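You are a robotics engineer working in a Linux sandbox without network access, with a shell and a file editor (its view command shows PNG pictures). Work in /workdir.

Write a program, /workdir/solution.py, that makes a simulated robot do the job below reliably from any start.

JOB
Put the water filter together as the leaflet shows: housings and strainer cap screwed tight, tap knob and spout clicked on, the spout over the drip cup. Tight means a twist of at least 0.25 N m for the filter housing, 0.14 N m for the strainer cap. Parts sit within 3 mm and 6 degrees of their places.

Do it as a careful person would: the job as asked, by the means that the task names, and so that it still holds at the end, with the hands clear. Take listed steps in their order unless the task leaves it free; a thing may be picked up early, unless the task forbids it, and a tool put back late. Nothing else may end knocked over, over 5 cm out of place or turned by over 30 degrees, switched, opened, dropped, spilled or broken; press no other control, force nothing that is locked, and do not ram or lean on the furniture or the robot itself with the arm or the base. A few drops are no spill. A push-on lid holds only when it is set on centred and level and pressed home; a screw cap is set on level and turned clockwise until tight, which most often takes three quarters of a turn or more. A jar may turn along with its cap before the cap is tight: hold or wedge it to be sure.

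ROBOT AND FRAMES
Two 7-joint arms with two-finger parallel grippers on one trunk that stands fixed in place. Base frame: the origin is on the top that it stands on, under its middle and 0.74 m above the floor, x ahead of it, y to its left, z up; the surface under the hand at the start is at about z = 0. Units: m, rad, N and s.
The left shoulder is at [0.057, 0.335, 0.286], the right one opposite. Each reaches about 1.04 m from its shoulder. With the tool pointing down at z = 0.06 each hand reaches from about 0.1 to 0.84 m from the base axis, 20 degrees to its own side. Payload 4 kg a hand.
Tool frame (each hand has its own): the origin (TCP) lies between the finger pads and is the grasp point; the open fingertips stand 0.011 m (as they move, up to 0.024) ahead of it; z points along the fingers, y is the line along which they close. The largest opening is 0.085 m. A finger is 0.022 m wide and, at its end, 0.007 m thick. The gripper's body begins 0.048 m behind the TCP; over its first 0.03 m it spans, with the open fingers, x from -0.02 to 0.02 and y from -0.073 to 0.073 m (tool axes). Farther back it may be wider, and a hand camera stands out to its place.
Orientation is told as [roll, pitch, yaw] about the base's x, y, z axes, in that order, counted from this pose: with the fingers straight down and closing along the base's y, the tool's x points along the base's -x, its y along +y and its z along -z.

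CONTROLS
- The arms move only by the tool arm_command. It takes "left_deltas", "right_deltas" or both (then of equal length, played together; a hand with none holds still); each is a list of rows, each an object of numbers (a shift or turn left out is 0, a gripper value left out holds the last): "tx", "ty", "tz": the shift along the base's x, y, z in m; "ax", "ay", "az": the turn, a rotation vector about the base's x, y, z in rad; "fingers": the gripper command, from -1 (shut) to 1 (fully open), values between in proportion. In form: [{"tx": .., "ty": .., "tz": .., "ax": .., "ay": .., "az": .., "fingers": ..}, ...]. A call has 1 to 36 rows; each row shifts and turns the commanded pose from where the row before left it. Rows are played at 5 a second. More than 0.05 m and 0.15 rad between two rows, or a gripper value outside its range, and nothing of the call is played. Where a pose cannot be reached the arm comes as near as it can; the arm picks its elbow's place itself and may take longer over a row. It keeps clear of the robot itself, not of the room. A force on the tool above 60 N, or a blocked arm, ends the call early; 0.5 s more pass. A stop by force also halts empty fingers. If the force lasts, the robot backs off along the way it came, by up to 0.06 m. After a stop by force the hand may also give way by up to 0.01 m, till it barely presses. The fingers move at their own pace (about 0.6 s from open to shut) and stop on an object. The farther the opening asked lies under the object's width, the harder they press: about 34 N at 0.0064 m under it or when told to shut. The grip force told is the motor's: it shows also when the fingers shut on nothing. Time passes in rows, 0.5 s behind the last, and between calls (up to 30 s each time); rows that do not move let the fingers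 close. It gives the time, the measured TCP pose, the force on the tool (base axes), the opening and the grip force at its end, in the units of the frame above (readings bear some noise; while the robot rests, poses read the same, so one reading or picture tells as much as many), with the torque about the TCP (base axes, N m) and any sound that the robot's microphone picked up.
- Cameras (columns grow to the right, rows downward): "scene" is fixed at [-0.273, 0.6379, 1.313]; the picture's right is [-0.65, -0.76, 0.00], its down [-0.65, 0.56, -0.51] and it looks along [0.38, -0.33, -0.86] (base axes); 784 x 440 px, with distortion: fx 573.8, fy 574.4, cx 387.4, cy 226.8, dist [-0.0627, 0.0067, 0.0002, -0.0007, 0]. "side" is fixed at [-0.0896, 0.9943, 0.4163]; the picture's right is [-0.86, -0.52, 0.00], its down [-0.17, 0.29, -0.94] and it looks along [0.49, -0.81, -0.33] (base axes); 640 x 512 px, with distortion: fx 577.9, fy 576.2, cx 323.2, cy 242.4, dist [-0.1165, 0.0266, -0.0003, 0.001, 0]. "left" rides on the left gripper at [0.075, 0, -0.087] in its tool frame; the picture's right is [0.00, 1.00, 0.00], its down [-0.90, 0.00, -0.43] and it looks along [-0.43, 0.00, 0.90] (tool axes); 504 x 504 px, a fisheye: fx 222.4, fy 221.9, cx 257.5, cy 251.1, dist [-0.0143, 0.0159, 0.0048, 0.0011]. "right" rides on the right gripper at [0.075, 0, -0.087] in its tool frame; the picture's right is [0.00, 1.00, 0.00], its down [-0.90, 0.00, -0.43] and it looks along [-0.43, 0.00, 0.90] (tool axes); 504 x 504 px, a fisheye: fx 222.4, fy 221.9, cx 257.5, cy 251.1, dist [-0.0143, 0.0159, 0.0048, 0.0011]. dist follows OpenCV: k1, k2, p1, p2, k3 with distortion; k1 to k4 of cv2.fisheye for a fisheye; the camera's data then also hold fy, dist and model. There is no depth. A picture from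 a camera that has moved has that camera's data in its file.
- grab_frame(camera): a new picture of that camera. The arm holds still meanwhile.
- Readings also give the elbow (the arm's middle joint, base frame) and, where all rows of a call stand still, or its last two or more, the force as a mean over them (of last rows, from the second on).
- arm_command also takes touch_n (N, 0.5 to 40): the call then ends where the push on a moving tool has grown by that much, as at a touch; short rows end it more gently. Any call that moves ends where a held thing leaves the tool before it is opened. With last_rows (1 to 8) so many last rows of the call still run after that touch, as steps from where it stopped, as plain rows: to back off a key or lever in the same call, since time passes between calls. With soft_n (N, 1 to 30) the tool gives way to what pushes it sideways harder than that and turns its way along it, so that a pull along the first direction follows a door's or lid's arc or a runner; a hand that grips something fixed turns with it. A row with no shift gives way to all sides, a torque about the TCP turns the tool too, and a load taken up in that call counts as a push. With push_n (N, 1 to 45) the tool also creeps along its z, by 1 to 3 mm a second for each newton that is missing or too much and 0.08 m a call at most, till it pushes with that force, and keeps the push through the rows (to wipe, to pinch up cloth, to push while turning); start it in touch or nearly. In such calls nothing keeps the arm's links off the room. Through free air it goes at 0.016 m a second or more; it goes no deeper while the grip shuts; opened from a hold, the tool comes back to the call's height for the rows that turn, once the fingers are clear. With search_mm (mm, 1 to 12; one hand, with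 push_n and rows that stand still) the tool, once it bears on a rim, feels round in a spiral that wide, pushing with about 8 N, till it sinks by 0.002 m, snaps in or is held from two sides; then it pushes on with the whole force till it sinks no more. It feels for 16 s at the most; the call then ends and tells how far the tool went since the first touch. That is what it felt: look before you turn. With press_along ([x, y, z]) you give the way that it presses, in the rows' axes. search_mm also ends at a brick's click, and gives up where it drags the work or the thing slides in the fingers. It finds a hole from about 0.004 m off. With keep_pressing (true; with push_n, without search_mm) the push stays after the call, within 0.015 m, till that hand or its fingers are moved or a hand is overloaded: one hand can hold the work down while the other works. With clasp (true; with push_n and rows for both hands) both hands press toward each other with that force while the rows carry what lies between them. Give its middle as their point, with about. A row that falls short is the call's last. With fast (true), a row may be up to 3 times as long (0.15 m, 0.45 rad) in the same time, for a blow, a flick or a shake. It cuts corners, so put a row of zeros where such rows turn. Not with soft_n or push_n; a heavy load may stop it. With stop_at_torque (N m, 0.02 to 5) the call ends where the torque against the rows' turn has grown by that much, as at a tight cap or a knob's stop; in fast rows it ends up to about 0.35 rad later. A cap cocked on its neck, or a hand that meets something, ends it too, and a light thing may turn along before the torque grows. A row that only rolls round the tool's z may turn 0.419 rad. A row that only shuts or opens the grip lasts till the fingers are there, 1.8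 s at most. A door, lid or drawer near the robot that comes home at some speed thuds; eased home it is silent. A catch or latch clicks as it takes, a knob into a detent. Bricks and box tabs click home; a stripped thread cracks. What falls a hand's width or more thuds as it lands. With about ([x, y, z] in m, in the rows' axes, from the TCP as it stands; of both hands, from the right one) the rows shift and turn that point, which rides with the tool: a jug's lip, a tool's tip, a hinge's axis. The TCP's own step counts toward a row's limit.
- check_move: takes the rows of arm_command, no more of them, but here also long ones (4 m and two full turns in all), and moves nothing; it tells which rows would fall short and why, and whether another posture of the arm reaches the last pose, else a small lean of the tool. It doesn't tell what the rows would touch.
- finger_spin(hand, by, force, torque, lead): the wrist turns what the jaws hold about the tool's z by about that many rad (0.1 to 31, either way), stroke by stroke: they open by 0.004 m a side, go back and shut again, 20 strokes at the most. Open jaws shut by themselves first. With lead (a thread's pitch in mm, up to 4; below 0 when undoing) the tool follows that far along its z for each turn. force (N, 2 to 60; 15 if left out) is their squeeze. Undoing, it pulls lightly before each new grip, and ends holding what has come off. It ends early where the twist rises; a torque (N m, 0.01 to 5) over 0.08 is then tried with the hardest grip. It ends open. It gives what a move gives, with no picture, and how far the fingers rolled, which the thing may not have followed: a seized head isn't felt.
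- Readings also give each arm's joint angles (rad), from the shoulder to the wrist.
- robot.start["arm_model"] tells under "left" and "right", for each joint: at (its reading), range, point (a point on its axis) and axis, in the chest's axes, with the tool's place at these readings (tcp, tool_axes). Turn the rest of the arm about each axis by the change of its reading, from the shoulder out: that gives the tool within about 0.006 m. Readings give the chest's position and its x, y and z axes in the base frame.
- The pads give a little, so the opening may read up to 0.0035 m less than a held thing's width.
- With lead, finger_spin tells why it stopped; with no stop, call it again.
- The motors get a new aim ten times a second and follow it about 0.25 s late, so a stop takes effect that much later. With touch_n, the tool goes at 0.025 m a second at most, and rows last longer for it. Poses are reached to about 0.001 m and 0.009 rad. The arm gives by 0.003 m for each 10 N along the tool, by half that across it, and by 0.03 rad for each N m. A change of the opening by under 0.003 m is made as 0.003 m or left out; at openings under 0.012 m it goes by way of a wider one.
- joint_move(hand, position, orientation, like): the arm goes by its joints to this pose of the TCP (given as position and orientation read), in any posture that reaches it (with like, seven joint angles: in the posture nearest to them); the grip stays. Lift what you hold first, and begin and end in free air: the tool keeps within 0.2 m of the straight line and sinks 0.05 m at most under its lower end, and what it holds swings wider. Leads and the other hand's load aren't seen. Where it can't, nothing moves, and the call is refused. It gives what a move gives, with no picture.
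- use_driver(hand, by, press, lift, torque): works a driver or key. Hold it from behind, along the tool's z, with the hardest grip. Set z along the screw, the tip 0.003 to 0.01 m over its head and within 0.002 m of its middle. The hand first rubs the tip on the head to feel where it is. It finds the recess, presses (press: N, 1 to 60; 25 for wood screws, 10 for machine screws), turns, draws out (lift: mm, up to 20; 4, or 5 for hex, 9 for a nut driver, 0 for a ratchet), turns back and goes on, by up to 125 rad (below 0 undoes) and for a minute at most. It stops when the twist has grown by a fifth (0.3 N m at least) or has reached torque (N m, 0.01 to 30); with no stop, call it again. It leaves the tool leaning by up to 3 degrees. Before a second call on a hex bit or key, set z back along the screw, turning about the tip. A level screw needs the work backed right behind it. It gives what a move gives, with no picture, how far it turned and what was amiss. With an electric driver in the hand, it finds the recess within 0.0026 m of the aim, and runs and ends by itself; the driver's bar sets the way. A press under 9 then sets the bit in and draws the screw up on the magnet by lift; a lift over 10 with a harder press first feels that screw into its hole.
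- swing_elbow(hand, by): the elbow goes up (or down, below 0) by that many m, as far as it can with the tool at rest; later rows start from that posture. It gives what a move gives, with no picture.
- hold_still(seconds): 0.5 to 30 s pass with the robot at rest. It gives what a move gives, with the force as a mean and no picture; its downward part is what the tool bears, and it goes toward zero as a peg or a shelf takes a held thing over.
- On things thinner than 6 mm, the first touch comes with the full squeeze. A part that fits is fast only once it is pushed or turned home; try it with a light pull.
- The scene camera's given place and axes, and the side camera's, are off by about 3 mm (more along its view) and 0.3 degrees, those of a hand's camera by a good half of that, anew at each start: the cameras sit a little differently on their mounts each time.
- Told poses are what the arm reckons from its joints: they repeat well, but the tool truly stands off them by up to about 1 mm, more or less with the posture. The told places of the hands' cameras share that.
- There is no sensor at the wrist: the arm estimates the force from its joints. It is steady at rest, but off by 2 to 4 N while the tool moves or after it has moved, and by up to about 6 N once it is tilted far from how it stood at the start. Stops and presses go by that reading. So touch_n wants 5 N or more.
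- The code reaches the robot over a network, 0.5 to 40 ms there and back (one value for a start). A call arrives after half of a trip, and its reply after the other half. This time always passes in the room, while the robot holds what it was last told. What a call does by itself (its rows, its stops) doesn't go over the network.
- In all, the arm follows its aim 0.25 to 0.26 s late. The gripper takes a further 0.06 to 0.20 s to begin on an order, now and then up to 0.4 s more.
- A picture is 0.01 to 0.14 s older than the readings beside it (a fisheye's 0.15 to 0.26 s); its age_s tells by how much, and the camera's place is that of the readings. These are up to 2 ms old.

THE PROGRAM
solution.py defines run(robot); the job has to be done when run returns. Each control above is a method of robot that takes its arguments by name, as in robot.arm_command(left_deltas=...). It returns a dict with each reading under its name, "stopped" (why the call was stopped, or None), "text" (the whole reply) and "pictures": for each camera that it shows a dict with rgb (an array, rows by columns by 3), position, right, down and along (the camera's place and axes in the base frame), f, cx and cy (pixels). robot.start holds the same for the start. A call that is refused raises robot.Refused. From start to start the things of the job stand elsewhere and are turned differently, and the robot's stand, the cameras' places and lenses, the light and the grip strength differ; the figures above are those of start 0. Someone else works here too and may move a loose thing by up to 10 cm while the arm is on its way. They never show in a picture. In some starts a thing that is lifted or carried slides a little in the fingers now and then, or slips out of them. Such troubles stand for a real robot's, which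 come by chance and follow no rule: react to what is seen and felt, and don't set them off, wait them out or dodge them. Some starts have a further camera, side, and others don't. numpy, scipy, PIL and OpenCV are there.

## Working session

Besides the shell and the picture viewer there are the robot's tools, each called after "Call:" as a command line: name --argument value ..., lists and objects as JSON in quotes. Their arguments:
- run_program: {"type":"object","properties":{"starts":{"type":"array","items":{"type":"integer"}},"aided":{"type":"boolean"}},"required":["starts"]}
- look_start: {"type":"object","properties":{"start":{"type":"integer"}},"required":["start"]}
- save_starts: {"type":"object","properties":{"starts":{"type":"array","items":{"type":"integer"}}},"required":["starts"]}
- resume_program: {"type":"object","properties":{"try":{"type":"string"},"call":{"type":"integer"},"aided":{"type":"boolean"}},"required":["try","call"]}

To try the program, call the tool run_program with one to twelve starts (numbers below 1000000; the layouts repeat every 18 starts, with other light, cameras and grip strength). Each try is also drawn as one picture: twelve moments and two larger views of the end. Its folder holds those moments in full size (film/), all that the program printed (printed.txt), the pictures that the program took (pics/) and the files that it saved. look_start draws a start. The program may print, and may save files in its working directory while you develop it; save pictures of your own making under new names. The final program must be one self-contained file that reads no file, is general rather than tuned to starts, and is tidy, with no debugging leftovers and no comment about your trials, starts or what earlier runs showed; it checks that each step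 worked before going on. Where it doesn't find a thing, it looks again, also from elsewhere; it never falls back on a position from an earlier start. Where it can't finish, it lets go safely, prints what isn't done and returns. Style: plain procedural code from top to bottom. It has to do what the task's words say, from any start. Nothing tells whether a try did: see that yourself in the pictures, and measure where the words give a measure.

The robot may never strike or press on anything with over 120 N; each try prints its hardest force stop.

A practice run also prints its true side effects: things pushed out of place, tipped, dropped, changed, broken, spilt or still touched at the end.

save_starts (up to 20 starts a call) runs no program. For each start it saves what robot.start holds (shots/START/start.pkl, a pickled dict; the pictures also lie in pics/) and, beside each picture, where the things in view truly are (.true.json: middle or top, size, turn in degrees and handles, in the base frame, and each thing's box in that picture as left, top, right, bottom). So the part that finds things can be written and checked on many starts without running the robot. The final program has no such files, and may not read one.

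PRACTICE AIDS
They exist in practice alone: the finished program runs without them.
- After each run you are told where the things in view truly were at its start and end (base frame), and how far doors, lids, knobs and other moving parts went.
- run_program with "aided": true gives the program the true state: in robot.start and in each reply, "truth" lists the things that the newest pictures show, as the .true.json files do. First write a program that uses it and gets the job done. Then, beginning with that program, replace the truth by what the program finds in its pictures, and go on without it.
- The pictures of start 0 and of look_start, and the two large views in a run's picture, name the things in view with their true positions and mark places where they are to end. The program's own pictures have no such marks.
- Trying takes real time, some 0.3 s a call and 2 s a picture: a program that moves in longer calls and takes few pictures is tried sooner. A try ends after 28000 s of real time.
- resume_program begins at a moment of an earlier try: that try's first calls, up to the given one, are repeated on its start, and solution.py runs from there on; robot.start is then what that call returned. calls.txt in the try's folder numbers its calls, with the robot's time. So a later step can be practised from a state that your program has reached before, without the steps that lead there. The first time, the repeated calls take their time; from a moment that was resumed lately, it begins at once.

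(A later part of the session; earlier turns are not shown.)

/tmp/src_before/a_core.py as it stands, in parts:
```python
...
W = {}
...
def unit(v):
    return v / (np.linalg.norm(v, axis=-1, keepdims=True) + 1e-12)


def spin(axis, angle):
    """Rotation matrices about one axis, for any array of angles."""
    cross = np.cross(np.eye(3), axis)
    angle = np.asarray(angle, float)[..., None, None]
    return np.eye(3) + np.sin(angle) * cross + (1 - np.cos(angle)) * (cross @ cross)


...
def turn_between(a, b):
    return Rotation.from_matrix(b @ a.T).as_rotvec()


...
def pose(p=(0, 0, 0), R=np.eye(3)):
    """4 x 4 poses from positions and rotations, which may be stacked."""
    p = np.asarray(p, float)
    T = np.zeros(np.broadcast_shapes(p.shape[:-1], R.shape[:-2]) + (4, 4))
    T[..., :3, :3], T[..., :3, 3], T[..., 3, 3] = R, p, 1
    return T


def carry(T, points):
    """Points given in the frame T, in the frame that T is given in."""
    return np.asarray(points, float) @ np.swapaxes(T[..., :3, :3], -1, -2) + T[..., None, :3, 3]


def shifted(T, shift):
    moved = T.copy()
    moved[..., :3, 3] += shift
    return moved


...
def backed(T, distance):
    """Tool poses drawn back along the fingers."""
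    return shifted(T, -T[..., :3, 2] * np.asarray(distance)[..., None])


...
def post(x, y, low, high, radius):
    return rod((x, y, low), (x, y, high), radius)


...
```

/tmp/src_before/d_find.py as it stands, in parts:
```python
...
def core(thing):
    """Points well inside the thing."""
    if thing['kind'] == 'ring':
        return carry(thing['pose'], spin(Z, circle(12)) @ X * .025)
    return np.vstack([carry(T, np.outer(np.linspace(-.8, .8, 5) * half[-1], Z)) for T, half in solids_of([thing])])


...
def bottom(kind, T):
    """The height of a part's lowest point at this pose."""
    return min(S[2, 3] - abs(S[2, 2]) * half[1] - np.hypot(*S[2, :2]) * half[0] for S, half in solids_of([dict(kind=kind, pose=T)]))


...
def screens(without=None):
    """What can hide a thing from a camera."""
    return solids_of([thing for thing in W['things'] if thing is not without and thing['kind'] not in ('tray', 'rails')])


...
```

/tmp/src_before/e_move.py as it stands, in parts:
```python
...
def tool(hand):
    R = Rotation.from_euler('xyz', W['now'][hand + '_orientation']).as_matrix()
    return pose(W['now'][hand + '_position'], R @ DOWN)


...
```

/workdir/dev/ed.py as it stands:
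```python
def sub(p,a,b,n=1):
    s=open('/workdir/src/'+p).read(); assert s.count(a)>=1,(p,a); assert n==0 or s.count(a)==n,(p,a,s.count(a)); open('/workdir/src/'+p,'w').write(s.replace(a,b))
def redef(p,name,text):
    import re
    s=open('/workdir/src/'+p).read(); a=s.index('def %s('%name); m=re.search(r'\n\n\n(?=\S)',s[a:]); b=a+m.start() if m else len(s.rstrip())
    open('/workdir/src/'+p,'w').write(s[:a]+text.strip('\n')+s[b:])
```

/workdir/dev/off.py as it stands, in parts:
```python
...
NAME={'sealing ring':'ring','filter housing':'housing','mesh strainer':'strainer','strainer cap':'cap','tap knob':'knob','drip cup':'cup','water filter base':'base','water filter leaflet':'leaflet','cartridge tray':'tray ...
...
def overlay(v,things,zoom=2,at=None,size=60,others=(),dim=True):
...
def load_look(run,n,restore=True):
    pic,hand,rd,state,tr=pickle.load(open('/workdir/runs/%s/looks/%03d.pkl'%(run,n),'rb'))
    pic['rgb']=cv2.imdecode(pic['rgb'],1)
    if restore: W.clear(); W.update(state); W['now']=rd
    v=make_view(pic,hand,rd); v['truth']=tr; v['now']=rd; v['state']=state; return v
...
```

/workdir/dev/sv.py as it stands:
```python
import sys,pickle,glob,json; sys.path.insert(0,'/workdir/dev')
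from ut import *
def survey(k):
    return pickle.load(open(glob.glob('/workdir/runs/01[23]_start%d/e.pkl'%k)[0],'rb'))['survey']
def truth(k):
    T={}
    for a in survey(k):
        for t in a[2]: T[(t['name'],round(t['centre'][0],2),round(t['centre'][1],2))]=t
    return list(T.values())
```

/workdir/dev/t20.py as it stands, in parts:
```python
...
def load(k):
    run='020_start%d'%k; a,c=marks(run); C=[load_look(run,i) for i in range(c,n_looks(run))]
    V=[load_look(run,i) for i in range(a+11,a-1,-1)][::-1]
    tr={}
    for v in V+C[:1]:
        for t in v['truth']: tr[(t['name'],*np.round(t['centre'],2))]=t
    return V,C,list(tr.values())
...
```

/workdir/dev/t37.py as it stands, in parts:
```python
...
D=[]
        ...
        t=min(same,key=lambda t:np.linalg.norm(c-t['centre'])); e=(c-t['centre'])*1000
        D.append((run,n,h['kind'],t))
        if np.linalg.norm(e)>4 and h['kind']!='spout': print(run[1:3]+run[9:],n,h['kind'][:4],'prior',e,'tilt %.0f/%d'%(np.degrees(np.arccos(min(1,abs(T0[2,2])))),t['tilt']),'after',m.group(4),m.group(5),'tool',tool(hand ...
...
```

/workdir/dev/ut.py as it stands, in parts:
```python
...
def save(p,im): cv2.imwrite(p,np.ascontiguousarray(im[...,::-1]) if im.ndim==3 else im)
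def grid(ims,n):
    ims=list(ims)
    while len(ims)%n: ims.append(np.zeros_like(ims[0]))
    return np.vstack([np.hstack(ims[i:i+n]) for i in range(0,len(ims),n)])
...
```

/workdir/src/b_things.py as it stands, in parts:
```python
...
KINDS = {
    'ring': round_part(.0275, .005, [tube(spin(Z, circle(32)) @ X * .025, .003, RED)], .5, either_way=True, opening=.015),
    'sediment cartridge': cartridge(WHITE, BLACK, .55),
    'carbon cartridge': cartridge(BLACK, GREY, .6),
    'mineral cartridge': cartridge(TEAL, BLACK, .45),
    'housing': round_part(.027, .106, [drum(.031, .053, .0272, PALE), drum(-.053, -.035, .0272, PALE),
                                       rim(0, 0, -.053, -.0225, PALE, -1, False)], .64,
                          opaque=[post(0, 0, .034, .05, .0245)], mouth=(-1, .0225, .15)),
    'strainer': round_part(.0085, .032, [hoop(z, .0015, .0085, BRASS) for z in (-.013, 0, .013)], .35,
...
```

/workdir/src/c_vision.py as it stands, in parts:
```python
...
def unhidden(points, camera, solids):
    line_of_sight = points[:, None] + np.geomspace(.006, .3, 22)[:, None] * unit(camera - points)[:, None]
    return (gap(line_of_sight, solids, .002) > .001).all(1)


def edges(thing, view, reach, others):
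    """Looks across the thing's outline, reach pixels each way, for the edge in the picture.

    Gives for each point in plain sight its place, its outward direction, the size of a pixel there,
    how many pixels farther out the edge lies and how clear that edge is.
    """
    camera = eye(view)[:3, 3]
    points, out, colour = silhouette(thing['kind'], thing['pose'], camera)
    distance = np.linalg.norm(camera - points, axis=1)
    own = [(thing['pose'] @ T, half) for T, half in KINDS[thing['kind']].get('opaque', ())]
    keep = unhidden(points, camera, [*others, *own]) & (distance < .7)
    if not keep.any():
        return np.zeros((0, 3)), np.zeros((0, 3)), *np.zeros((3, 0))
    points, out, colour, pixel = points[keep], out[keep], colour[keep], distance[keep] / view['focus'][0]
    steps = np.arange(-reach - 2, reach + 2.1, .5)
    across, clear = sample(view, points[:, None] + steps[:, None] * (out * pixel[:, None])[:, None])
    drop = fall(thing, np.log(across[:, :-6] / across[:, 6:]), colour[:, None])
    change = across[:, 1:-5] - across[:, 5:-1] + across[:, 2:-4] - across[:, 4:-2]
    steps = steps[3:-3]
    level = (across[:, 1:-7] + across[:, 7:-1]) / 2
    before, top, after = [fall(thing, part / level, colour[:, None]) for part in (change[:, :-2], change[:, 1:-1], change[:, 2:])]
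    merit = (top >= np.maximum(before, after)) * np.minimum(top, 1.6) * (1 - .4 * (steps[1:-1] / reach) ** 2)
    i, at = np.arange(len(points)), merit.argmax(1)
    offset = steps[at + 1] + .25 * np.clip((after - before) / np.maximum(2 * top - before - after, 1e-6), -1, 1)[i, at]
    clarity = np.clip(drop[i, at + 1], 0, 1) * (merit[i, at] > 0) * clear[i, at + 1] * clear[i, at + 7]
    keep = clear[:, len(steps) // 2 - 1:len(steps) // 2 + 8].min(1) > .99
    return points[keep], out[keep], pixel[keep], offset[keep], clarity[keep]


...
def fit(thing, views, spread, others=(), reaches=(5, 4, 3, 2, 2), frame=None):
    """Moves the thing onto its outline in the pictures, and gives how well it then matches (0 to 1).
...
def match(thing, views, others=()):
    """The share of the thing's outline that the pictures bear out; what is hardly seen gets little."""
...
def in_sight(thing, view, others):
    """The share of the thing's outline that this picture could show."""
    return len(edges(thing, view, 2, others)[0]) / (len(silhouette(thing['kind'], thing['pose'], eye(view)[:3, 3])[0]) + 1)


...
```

View /workdir/dev/a.png

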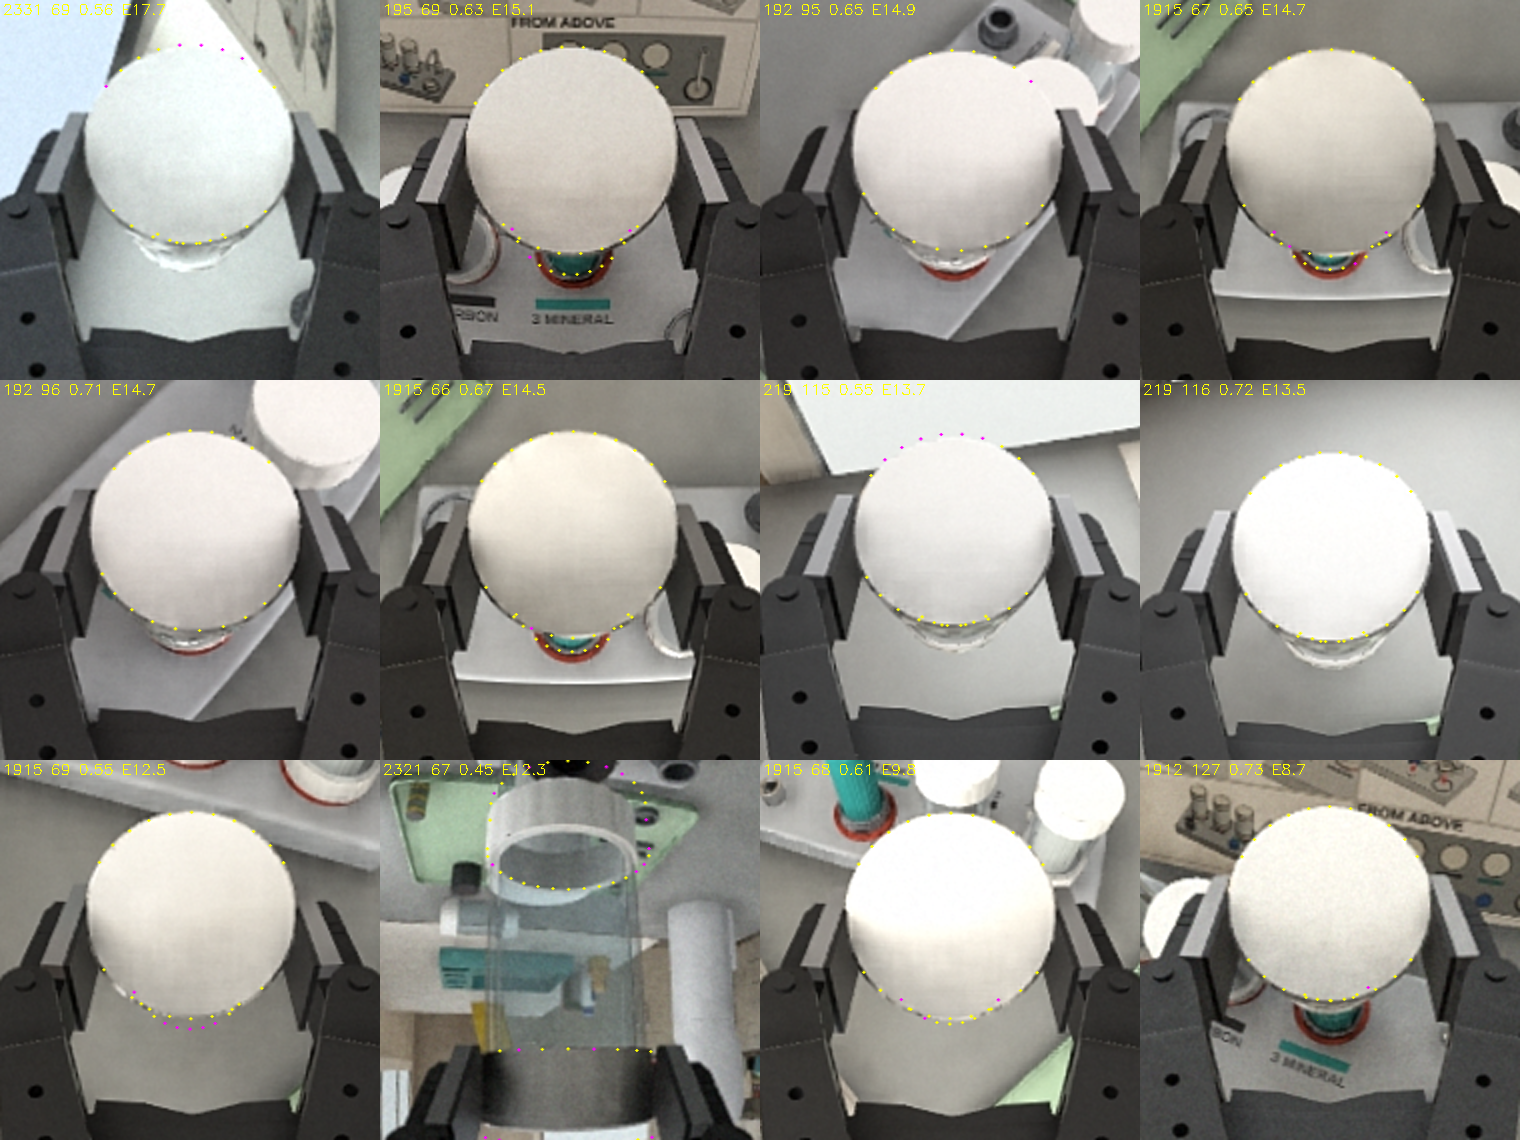

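```bash
cd /workdir; python - <<'E'
exec(open('/workdir/dev/ed.py').read())
sub('b_things.py',"opaque=[post(0, 0, .034, .05, .0245)]","opaque=[post(0, 0, .034, .05, .03)]")
sub('c_vision.py',"""    keep = unhidden(points, camera, [*others, *own]) & (distance < .7)
""","""    keep = unhidden(points, camera, others) & unhidden(points + .022 * unit(camera - points), camera, own) & (distance < .7)
""")
E
python dev/t38.py hous 5
cat > dev/t50.py <<'E'
# brute force over slides for one held look
__name__='x'; exec(open('/workdir/dev/off.py').read())
np.set_printoptions(precision=1,suppress=True,linewidth=200)
run,n=sys.argv[1].split(':'); v=load_look(run,int(n)); h=load(); T=tool(v['hand']); o=screens(h); pads=backed(T,-.015); P0=T@h['held']
t=min([t for t in v['truth'] if NAME.get(t['name'],t['name'])==h['kind']],key=lambda t:np.linalg.norm(P0[:3,3]-t['centre']))
print('true offset in tool axes',(t['centre']-P0[:3,3])@T[:3,:3]*1000,t['tilt'],'held',h['held'][:3,3]*1000,h['held'][:3,2]*100); R=[]
for x,z,a in itertools.product(np.arange(-.012,.0121,.004),np.arange(-.004,.017,.004),np.arange(-.3,.31,.1)):
    s=dict(h,pose=pads@pose((x,0,z),spin(Y,a))@np.linalg.inv(pads)@P0); m=fit(s,[v],(.002,.001,.002,.02,.03,.02),o,(5,3,2,2),pads); R.append((m,s))
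R.sort(key=lambda r:-r[0])
for m,s in R[:40:4]: print('%.2f'%m,(s['pose'][:3,3]-t['centre'])*1000,'tilt %.1f'%np.degrees(np.arccos(abs(s['pose'][2,2]))),'slip',(np.linalg.inv(pads)@s['pose']@np.linalg.inv(P0)@pads)[:3,3]*1000,turn_between(P0[:3,:3],s['pose'][:3,:3])@T[:3,:3]*57.3)
save('/workdir/dev/a.png',grid([overlay(v,[x],3,P0[:3,3],100,o,False) for x in (dict(h,pose=P0),R[0][1])],2))
E
python dev/t50.py 023_start21:67
```

```text
1912 127 hous prior [-2.9 -1.6 -0. ] 0/5 m0.44 E7.7 ->  [-3.  -1.4  1. ] 1.0 m0.63 E7.2
1915 66 hous prior [ 5.8  3.5 -0.2] 0/9 m0.66 E14.7 ->  [ 5.9  4.1 -0. ] 0.2 m0.72 E15.1
1915 67 hous prior [ 5.5  4.7 -0.8] 0/9 m0.59 E15.3 ->  [ 5.3  4.5 -0.4] 0.4 m0.72 E14.8
1915 68 hous prior [ 3.   4.6 -0.2] 0/9 m0.46 E13.4 ->  [ 3.6  4.9 -0.1] 0.3 m0.66 E14.0
1915 69 hous prior [ 3.3  5.3 -0.1] 0/7 m0.64 E12.5 ->  [ 2.7  4.6 -0.5] 0.6 m0.68 E11.2
192 92 hous prior [1.7 0.9 3.9] 90/85 m0.51 E7.5 ->  [2.1 1.4 3.3] 87.1 m0.58 E5.4
192 95 hous prior [2.  0.1 2.9] 0/2 m0.26 E4.5 ->  [-2.3  7.9 -2.8] 8.5 m0.65 E14.9
192 96 hous prior [2.7 0.4 1.4] 0/2 m0.49 E4.5 ->  [-2.2  8.  -3.7] 7.8 m0.71 E14.7
195 69 hous prior [-6.  -0.3 -0.9] 0/10 m0.68 E15.1 ->  [-6.2 -0.3 -1.2] 0.1 m0.69 E15.4
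195 70 hous prior [-3.1  0.5 -0.9] 0/4 m0.63 E6.8 ->  [-3.1  0.7 -0.3] 0.2 m0.66 E6.6
210 53 hous prior [-1.3  1.7 -2. ] 0/0 m0.42 E2.9 ->  [-2.7  3.3 -2.1] 0.3 m0.57 E5.1
210 54 hous prior [-2.6  3.  -2.2] 0/1 m0.49 E5.3 ->  [-3.1  3.3 -2.2] 0.8 m0.53 E5.4
210 63 hous prior [-0.4  2.4  0.8] 0/0 m0.38 E2.9 ->  [-1.1  5.7 -2. ] 2.2 m0.64 E8.4
210 64 hous prior [-0.3  3.5 -1.5] 0/1 m0.50 E4.5 ->  [-0.5  4.3 -1.9] 0.2 m0.56 E5.6
210 72 hous prior [2.  0.7 1. ] 0/4 m0.37 E5.9 ->  [ 3.4  1.3 -0.3] 2.2 m0.56 E5.4
219 93 hous prior [-1.4  0.6  3.3] 90/85 m0.14 E6.9 ->  [-1.4  0.6  3.3] 89.9 m0.14 E6.9
219 94 hous prior [-1.5  0.1  5. ] 90/85 m0.26 E7.5 ->  [-1.5  0.1  5. ] 90.0 m0.26 E7.5
219 95 hous prior [-0.9  0.6  5.2] 90/85 m0.29 E7.1 ->  [-0.9  0.6  5.2] 89.9 m0.29 E7.1
219 96 hous prior [ 0.9 -1.8 -2.4] 90/86 m0.32 E6.3 ->  [ 0.9 -1.8 -2.4] 90.0 m0.32 E6.3
219 115 hous prior [ 1.1  0.8 -1.8] 0/1 m0.27 E2.7 ->  [ 9.  -1.5 -4.7] 8.8 m0.52 E17.6
219 116 hous prior [ 6.7 -1.9 -4.3] 0/6 m0.57 E13.2 ->  [ 6.4 -2.1 -5.6] 0.4 m0.71 E13.5
2318 60 hous prior [-0.1 -4.8  1.9] 0/4 m0.25 E8.7 ->  [-1.   2.  -1.8] 0.2 m0.60 E6.2
2318 70 hous prior [ 0.  -3.1  2. ] 0/3 m0.24 E6.2 ->  [-1.3  2.5 -1.6] 0.4 m0.58 E5.6
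2321 67 hous prior [  1.8 -13.6   0.8] 0/2 m0.34 E15.7 ->  [  2.1 -11.4   1.3] 2.3 m0.45 E12.3
2321 68 hous prior [ 0.3 -3.5  2.3] 0/11 m0.25 E14.0 ->  [ 1.4 -2.8 -0.4] 8.2 m0.53 E5.8
2331 69 hous prior [-0.  -1.2 -1.1] 0/0 m0.29 E1.6 ->  [  1.8 -10.7  -5.7] 8.2 m0.52 E20.0
169 mean [3.1 3.2] >3 [42 41] >5 [25 26] 0.26 s each
true offset in tool axes [-7.2 -1.5 11.7] 2 held [31.9  0.  37.3] [-81.8   0.1 -57.5]
0.61 [ 0.   0.7 -1. ] tilt 1.4 slip [-7.1 -1.  13.3] [ 0.9  0.9 -0.8]
0.50 [-0.4 -1.5 -1.2] tilt 0.8 slip [-5.5 -0.3 11.4] [ 0.5  0.2 -0.6]
0.45 [  3.2 -15.   -2.1] tilt 11.0 slip [ 8.1 -0.7 -5.3] [  0.3 -10.8  -0.5]
0.44 [ 0.3 -1.4  2.3] tilt 5.4 slip [-10.3  -0.9  12.3] [ 0.7  5.5 -0.5]
0.42 [  2.4 -12.3   2.8] tilt 6.2 slip [ 0.2 -0.1 -3.3] [ 0.6 -6.  -0.8]
0.42 [-3.5  8.8 -0.4] tilt 18.2 slip [-3.7 -0.  10.8] [  0.2 -18.1  -0.3]
0.41 [  2.6 -15.1   2. ] tilt 2.6 slip [ 0.9 -0.2 -3.3] [ 0.2 -2.5 -0.3]
0.40 [ 1.7 -9.8  2.8] tilt 0.6 slip [-3.7 -0.5  1.8] [ 0.3 -0.2 -0.3]
0.40 [  1.5 -13.1  -5.8] tilt 18.9 slip [-0.4  0.1 15.9] [-0.1 19.   0.1]
0.39 [ 0.5 -8.5 -1.5] tilt 12.5 slip [ 4.3  0.3 -0.7] [  0.2 -12.4  -0.2]
```

```bash
cd /workdir; cat > dev/t51.py <<'E'
# true slides of held parts in tool axes, against gravity at the pick and now
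__name__='x'; exec(open('/workdir/dev/off.py').read())
np.set_printoptions(precision=1,suppress=True,linewidth=200)
for run,n,kind,t in pickle.load(open('/tmp/loads.pkl','rb')):
    pic,hand,rd,state,tr=pickle.load(open('/workdir/runs/%s/looks/%03d.pkl'%(run,n),'rb')); W.clear(); W.update(state); W['now']=rd; h=load(); T=tool(hand); P=T@h['held']
    c=carry(P,[(-.037,0,.068)])[0] if kind=='spout' else P[:3,3]; e=(t['centre']-c)@T[:3,:3]*1000
    tl=np.degrees(np.arccos(min(1,abs(P[2,2])))); tt=min(t['tilt'],180-t['tilt'])
    if np.linalg.norm(e)>5.5 and 'taken from' in h:
        g=h['held'][:3,:3]@h['taken from'][:3,:3].T@-Z
        print(run[1:3],run[9:],n,kind[:4],'slide',e,'tilt %.0f->%d'%(tl,tt),'g then',g,'now',-T[2,:3])
E
python dev/t51.py
```

```text
19 0 56 ring slide [-1.3  0.  -6.2] tilt 0->13 g then [0.  0.4 0.9] now [0.  0.4 0.9]
19 15 66 hous slide [4.2 0.2 5.3] tilt 0->9 g then [0.6 0.  0.8] now [-0.8 -0.   0.6]
19 15 67 hous slide [ 5.  -0.9  5.2] tilt 0->9 g then [0.6 0.  0.8] now [-0.8 -0.   0.6]
19 15 68 hous slide [ 3.4 -0.7  4.3] tilt 0->9 g then [0.6 0.  0.8] now [-0.8  0.   0.6]
19 15 69 hous slide [ 3.9 -0.9  4.8] tilt 0->7 g then [0.6 0.  0.8] now [-0.8 -0.   0.6]
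19 2 91 hous slide [0.1 0.4 7.7] tilt 90->83 g then [0.  0.2 1. ] now [ 0. -0.  1.]
19 5 69 hous slide [ 4.1 -0.3  4.5] tilt 0->10 g then [0.5 0.3 0.8] now [-0.8  0.   0.6]
21 1 44 carb slide [-6.1  0.4 -0.5] tilt 0->2 g then [ 0.2 -0.   1. ] now [ 0.2 -0.   1. ]
21 4 58 sedi slide [-4.6  0.7  7.6] tilt 0->1 g then [0. 0. 1.] now [0. 0. 1.]
21 4 59 sedi slide [-6.9  0.3  4.6] tilt 0->1 g then [-0.  0.  1.] now [-0. -0.  1.]
21 4 60 sedi slide [-5.3  0.9  3.3] tilt 0->3 g then [-0.  0.  1.] now [-0.  0.  1.]
21 4 61 sedi slide [-6.9  0.1  4.8] tilt 0->1 g then [0. 0. 1.] now [0. 0. 1.]
21 4 98 hous slide [-7.1  0.4  4.5] tilt 0->9 g then [-0.7 -0.   0.7] now [0.7 0.  0.7]
21 9 33 ring slide [-1.1 -1.4 -5.3] tilt 0->11 g then [ 0.  -0.3  1. ] now [ 0.  -0.3  1. ]
21 9 42 carb slide [ 2.  -0.9 15.7] tilt 0->1 g then [0.2 0.  1. ] now [0.2 0.  1. ]
21 9 43 carb slide [-2.6  0.6 15.4] tilt 0->4 g then [0.2 0.  1. ] now [0.2 0.  1. ]
21 9 44 carb slide [-2.8  0.5 13.9] tilt 0->2 g then [0.2 0.  1. ] now [ 0.2 -0.   1. ]
21 9 45 carb slide [-9.5  0.1  8.3] tilt 0->8 g then [0. 0. 1.] now [0. 0. 1.]
21 9 46 carb slide [-2.2 -0.9  6.4] tilt 0->6 g then [-0.1 -0.   1. ] now [-0.1 -0.   1. ]
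21 9 47 carb slide [-3.7  0.2  6.6] tilt 0->3 g then [-0.1 -0.   1. ] now [-0.1 -0.   1. ]
21 9 48 carb slide [-7.6  0.3  5.4] tilt 0->2 g then [-0. -0.  1.] now [-0. -0.  1.]
21 9 49 carb slide [-3.4  0.4  4.4] tilt 0->1 g then [-0.1 -0.   1. ] now [-0.1 -0.   1. ]
21 9 50 carb slide [-6.2  0.6  4.6] tilt 0->1 g then [-0. -0.  1.] now [-0. -0.  1.]
21 9 116 hous slide [-1.4 -0.7 -8. ] tilt 0->6 g then [ 0.6 -0.3  0.7] now [-0.7 -0.   0.7]
22 11 59 spou slide [ 7.  -2.2  7.7] tilt 0->6 g then [0.6 0.1 0.8] now [-0.8 -0.   0.6]
22 6 65 spou slide [ 5.1 -1.  -3.9] tilt 0->2 g then [ 0.7 -0.   0.7] now [-0.7  0.   0.7]
23 21 52 carb slide [-6.5 -1.6  2.3] tilt 0->5 g then [ 0. -0.  1.] now [ 0. -0.  1.]
23 21 67 hous slide [-7.2 -1.5 11.7] tilt 0->2 g then [-0.6 -0.   0.8] now [ 0.8 -0.   0.6]
23 21 109 spou slide [-2.6 -0.7  9.8] tilt 0->3 g then [-0. -0.  1.] now [-0. -0.  1.]
23 21 111 spou slide [-5.7 -0.3  9.3] tilt 0->4 g then [-0. -0.  1.] now [ 0. -0.  1.]
23 35 17 ring slide [-0.3 -0.6 -6. ] tilt 0->12 g then [ 0.  -0.3  1. ] now [ 0.  -0.3  1. ]
```

```bash
cd /workdir; K=hous,carb,sedi,mine,cap,knob,cup,stra,spou,ring; python dev/t38.py $K 99 | tail -1; python - <<'E'
exec(open('/workdir/dev/ed.py').read())
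redef('h_look.py','follow_load','''
def follow_load(thing, hand, view):
    """Fits the held part to a picture. It may have slid or swung between the pads, but that has to show clearly."""
    T, kind = tool(hand), thing['kind']
    pads, others, sure = backed(T, -.015), screens(thing), KINDS[kind]['sure']
    turns = {'ring': (.1, .05, .05), 'spout': (.03, .03, .05)}.get(kind, (.004, .03, .004))
    thing['pose'] = T @ thing['held']
    options, shown = [(max(.5 * sure, match(thing, [view], others)), thing['pose'])], in_sight(thing, view, others) + .01
    for x, z, angle in itertools.product((0, .006, -.006, .012, -.012), (0, .007, .014), (0, .15, -.15, .35, -.35)):
        slip = pads @ pose((x, 0, z), spin(X if kind == 'ring' else Y, angle)) @ np.linalg.inv(pads)
        seen = dict(thing, pose=slip @ thing['pose'])
        share = fit(seen, [view], (.002, .001, .002, *turns), others, (7, 5, 3, 2, 2), pads)
        # A pose gains nothing by hiding the edges that do not match.
        share -= max(0, share - .4 * sure) * max(0, 1 - in_sight(seen, view, others) / shown)
        moved = np.linalg.norm(core(seen) - core(thing), axis=1).max()
        options.append((share - .25 * moved / (moved + .008), seen['pose']))
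        if len(options) == 2 and share > max(sure, options[0][0] - .05):
            break
    thing['pose'] = max(options, key=lambda option: option[0])[1]
    thing['held'] = np.linalg.inv(T) @ thing['pose']
''')
E
python dev/t38.py $K 6.5
```

```text
535 mean [2.5 2.4] >3 [106  96] >5 [52 48] 0.15 s each
1912 127 hous prior [-2.9 -1.6 -0. ] 0/5 m0.44 E7.7 ->  [-3.  -1.4  1. ] 1.0 m0.63 E7.2
1912 128 hous prior [ 3.  -0.2 -0.5] 0/2 m0.40 E4.9 ->  [ 4.3  0.5 -7.6] 4.0 m0.66 E8.4
1915 66 hous prior [ 5.8  3.5 -0.2] 0/9 m0.66 E14.7 ->  [ 5.9  4.1 -0. ] 0.2 m0.72 E15.1
1915 67 hous prior [ 5.5  4.7 -0.8] 0/9 m0.59 E15.3 ->  [ 5.3  4.5 -0.4] 0.4 m0.72 E14.8
1915 68 hous prior [ 3.   4.6 -0.2] 0/9 m0.46 E13.4 ->  [ 3.6  4.9 -0.1] 0.3 m0.66 E14.0
1915 69 hous prior [ 3.3  5.3 -0.1] 0/7 m0.64 E12.5 ->  [ 2.7  4.6 -0.5] 0.6 m0.68 E11.2
192 92 hous prior [1.7 0.9 3.9] 90/85 m0.51 E7.5 ->  [1.7 0.9 3.9] 89.9 m0.51 E7.5
192 95 hous prior [2.  0.1 2.9] 0/2 m0.26 E4.5 ->  [-2.3  7.9 -2.8] 8.5 m0.65 E14.9
192 96 hous prior [2.7 0.4 1.4] 0/2 m0.49 E4.5 ->  [-2.2  8.  -3.7] 7.8 m0.71 E14.7
195 69 hous prior [-6.  -0.3 -0.9] 0/10 m0.68 E15.1 ->  [-6.  -0.3 -0.9] 0.2 m0.68 E15.1
195 70 hous prior [-3.1  0.5 -0.9] 0/4 m0.63 E6.8 ->  [-3.1  0.7 -0.3] 0.2 m0.66 E6.6
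210 44 carb prior [-0.4  2.8 -1.1] 0/1 m0.56 E3.7 ->  [1.1 5.4 0.4] 2.7 m0.70 E7.0
210 63 hous prior [-0.4  2.4  0.8] 0/0 m0.38 E2.9 ->  [-1.1  5.7 -2. ] 2.2 m0.64 E8.4
211 48 carb prior [-0.3  1.6  2.6] 0/6 m0.45 E7.2 ->  [-0.2  3.7  3.1] 3.2 m0.68 E6.8
211 86 stra prior [ 3.3  2.1 -2.1] 0/8 m0.27 E6.7 ->  [ 3.4  2.3 -2.2] 0.8 m0.33 E6.7
212 42 carb prior [2.8 1.2 0.5] 0/0 m0.47 E3.5 ->  [3.8 1.9 1.1] 9.6 m0.64 E12.3
219 46 carb prior [-0.3 -1.6  6.6] 0/6 m0.41 E8.4 ->  [ 1.3 -2.7  6.9] 3.0 m0.61 E7.5
219 47 carb prior [ 1.3 -2.9  6.9] 0/3 m0.48 E7.6 ->  [ 1.8 -4.4  4.1] 4.0 m0.63 E6.8
219 93 hous prior [-1.4  0.6  3.3] 90/85 m0.14 E6.9 ->  [-1.4  0.6  3.3] 89.9 m0.14 E6.9
219 94 hous prior [-1.5  0.1  5. ] 90/85 m0.26 E7.5 ->  [-1.5  0.1  5. ] 90.0 m0.26 E7.5
219 95 hous prior [-0.9  0.6  5.2] 90/85 m0.29 E7.1 ->  [-0.9  0.6  5.2] 89.9 m0.29 E7.1
219 116 hous prior [ 6.7 -1.9 -4.3] 0/6 m0.57 E13.2 ->  [ 6.4 -2.1 -5.6] 0.4 m0.71 E13.5
2211 59 spou prior [ 7.3 -7.6 -1.3] 0/6 m0.24 E17.7 ->  [ 5.1 -4.4  1.7] 3.6 m0.52 E10.0
226 57 spou prior [-2.7  1.9 -1.1] 87/80 m0.36 E12.0 ->  [-3.1  1.3 -0.2] 87.0 m0.44 E11.4
226 58 spou prior [-3.7  1.4  0.4] 87/80 m0.23 E12.3 ->  [-3.7  1.4  0.4] 87.1 m0.23 E12.3
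226 68 spou prior [-0.8 -3.5  3.2] 0/5 m0.39 E10.1 ->  [-1.6 -4.1  2.6] 1.8 m0.46 E8.8
2321 51 carb prior [ 0.  -0.3  5.3] 0/0 m0.32 E2.0 ->  [ 2.  -3.8  4.9] 1.5 m0.70 E7.0
2321 79 hous prior [ 1.1 -0.7  0.3] 90/89 m0.17 E2.2 ->  [ -6.8  13.2 -13.7] 84.7 m0.51 E22.8
2321 109 spou prior [ 2.6 -0.5  9.9] 0/3 m0.26 E9.0 ->  [ 7.3  0.2 10.3] 0.6 m0.50 E13.2
2321 111 spou prior [5.9 0.1 9.2] 0/4 m0.39 E12.8 ->  [6.6 0.5 7.9] 1.6 m0.49 E11.8
2331 69 hous prior [-0.  -1.2 -1.1] 0/0 m0.29 E1.6 ->  [ 0.8 -4.8 -6.6] 0.9 m0.46 E7.6
2332 62 carb prior [0.3 0.  1.7] 0/2 m0.36 E2.3 ->  [-1.5 -0.7 -9.9] 9.6 m0.62 E10.8
535 mean [2.5 2.4] >3 [106  94] >5 [52 50] 0.27 s each
```

```bash
cd /workdir; cat > dev/t52.py <<'E'
# prior and fitted overlays of held looks
__name__='x'; exec(open('/workdir/dev/off.py').read())
ims=[]
for a in sys.argv[1:]:
    run,n=a.split(':'); v=load_look(run,int(n)); h=load(); o=screens(h); P0=tool(v['hand'])@h['held']; a0=dict(h,pose=P0); follow_load(h,v['hand'],v)
    for x in (a0,h):
        im=overlay(v,[x],2,P0[:3,3],95,o,False); cv2.putText(im,'%s %.2f'%(a[2:],match(x,[v],o)),(2,14),0,.5,(255,255,0)); ims.append(im)
save('/workdir/dev/a.png',grid(ims,4))
E
python dev/t52.py 023_start21:79 023_start31:69 019_start2:95 023_start32:62 021_start2:42 023_start21:109
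```

```text
(no output)
```

View /workdir/dev/a.png

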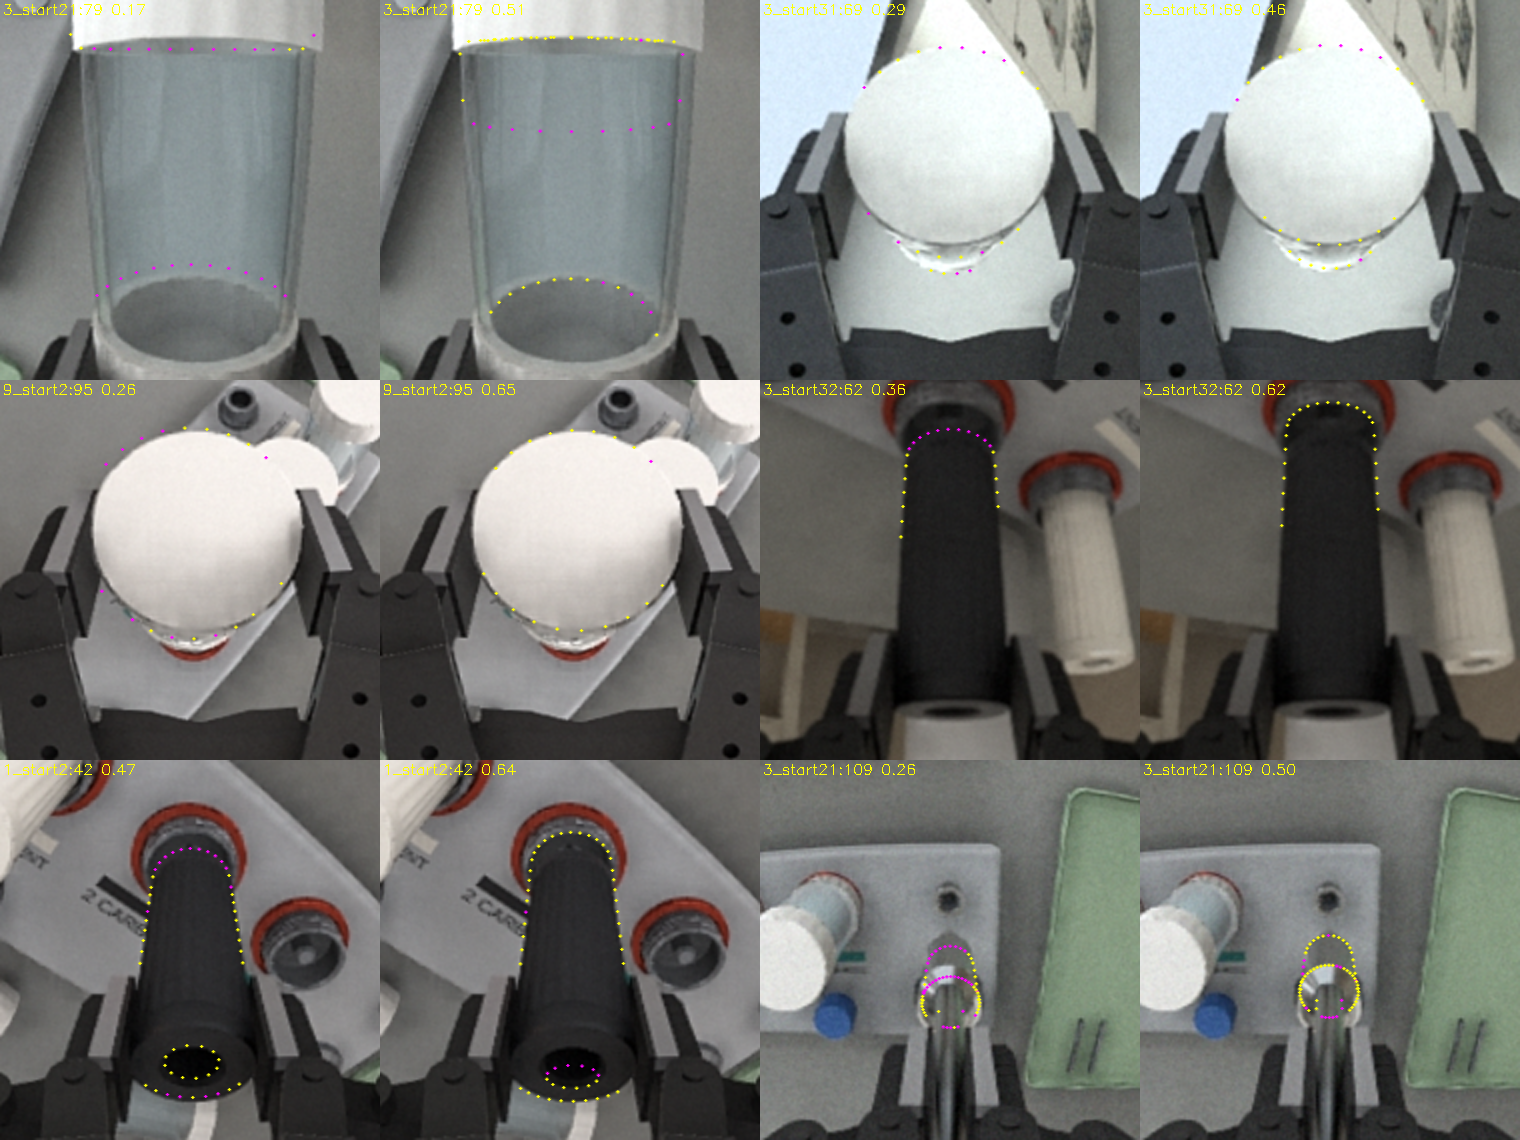

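```bash
cd /workdir; K=hous,carb,sedi,mine,cap,knob,cup,stra,spou,ring; python - <<'E'
exec(open('/workdir/dev/ed.py').read())
redef('h_look.py','follow_load','''
def follow_load(thing, hand, view):
    """Fits the held part to a picture. It may have slid down or swung between the pads, but that has to show clearly."""
    T, kind = tool(hand), thing['kind']
    pads, others, sure = backed(T, -.015), screens(thing), KINDS[kind]['sure']
    turns = {'ring': (.1, .05, .05), 'spout': (.03, .03, .05)}.get(kind, (.004, .03, .004))
    thing['pose'] = T @ thing['held']
    options, shown = [(max(.5 * sure, match(thing, [view], others)), thing['pose'])], in_sight(thing, view, others) + .01
    downs = unit(-np.array([T[2, :3], thing['held'][:3, :3] @ thing['taken from'][2, :3]]) * (1, 0, 1))
    slides = [0 * Z] + [length * down for down in downs[:1 + (downs[0] @ downs[1] < .95)] for length in (.006, .011, .016)]
    for slide, angle in itertools.product(slides, (0, .15, -.15, .35, -.35)):
        slid = dict(thing, pose=shifted(thing['pose'], T[:3, :3] @ slide))
        seen = dict(thing, pose=pads @ pose(R=spin(X if kind == 'ring' else Y, angle)) @ np.linalg.inv(pads) @ slid['pose'])
        share = fit(seen, [view], (.001, .001, .001, *turns), others, (7, 5, 3, 2, 2), pads)
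        # A pose gains nothing by hiding the edges that do not match.
        share -= max(0, share - .4 * sure) * max(0, 1 - in_sight(seen, view, others) / shown)
        moved = np.linalg.norm(core(seen) - core(slid), axis=1).max()
        options.append((share - .1 * slide.any() - .3 * moved / (moved + .008), seen['pose']))
        if len(options) == 2 and options[1][0] > .9 * sure:
            break
    thing['pose'] = max(options, key=lambda option: option[0])[1]
    thing['held'] = np.linalg.inv(T) @ thing['pose']
''')
sub('c_vision.py',"""    points, out, colour, pixel = points[keep], out[keep], colour[keep], distance[keep] / view['focus'][0]
""","""    points, out, colour, pixel = points[keep], out[keep], colour[keep], np.maximum(distance[keep], .14) / view['focus'][0]
""")
s=open('dev/t37.py').read()
s=s.replace("        D.append((run,n,h['kind'],t))","        if bottom(h['kind'],T0)<.12 or 'taken from' not in h: continue\n        D.append((run,n,h['kind'],t))")
open('dev/t37.py','w').write(s)
E
python dev/t37.py | tail -1; python dev/t38.py $K 6
```

```text
384
1912 127 hous prior [-2.9 -1.6 -0. ] 0/5 m0.48 E7.7 ->  [-2.9 -1.3  0.6] 1.0 m0.64 E7.0
1915 66 hous prior [ 5.8  3.5 -0.2] 0/9 m0.67 E14.7 ->  [ 5.9  4.1 -0.2] 0.2 m0.72 E15.1
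1915 67 hous prior [ 5.5  4.7 -0.8] 0/9 m0.61 E15.3 ->  [ 5.2  4.5 -0.6] 0.4 m0.71 E14.9
1915 68 hous prior [ 3.   4.6 -0.2] 0/9 m0.50 E13.4 ->  [ 3.6  4.9 -0.3] 0.3 m0.65 E14.0
195 69 hous prior [-6.  -0.3 -0.9] 0/10 m0.69 E15.1 ->  [-6.  -0.3 -0.9] 0.2 m0.69 E15.1
195 70 hous prior [-3.1  0.5 -0.9] 0/4 m0.67 E6.8 ->  [-3.   0.6 -0.7] 0.2 m0.69 E6.6
211 48 carb prior [-0.3  1.6  2.6] 0/6 m0.47 E7.2 ->  [-0.2  3.6  2.9] 3.2 m0.70 E6.7
219 46 carb prior [-0.3 -1.6  6.6] 0/6 m0.43 E8.4 ->  [ 1.3 -2.8  7.1] 2.9 m0.64 E7.7
219 48 carb prior [ 0.5 -7.5  5.6] 0/2 m0.34 E10.7 ->  [-0.2 -3.7  5.7] 4.6 m0.72 E7.5
219 50 carb prior [ 5.9 -1.5  4.8] 0/1 m0.49 E8.2 ->  [ 3.9 -1.   4.3] 2.6 m0.74 E6.6
219 93 hous prior [-1.4  0.6  3.3] 90/85 m0.15 E6.9 ->  [-1.4  0.6  3.3] 89.9 m0.15 E6.9
219 95 hous prior [-0.9  0.6  5.2] 90/85 m0.29 E7.1 ->  [-0.9  0.6  5.2] 89.9 m0.29 E7.1
2216 38 spou prior [ 0.9 -1.4 -2.2] 0/2 m0.22 E4.3 ->  [ 5.2 -3.4 -4.7] 7.8 m0.66 E14.4
226 57 spou prior [-2.7  1.9 -1.1] 87/80 m0.39 E12.0 ->  [-2.7  1.9 -1.1] 87.2 m0.39 E12.0
226 68 spou prior [-0.8 -3.5  3.2] 0/5 m0.38 E10.1 ->  [-1.6 -4.1  2.4] 1.5 m0.46 E9.2
2321 111 spou prior [5.9 0.1 9.2] 0/4 m0.39 E12.8 ->  [6.7 0.5 8.1] 1.5 m0.49 E12.0
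366 mean [2.6 2.1] >3 [77 51] >5 [39 22] 0.10 s each
```

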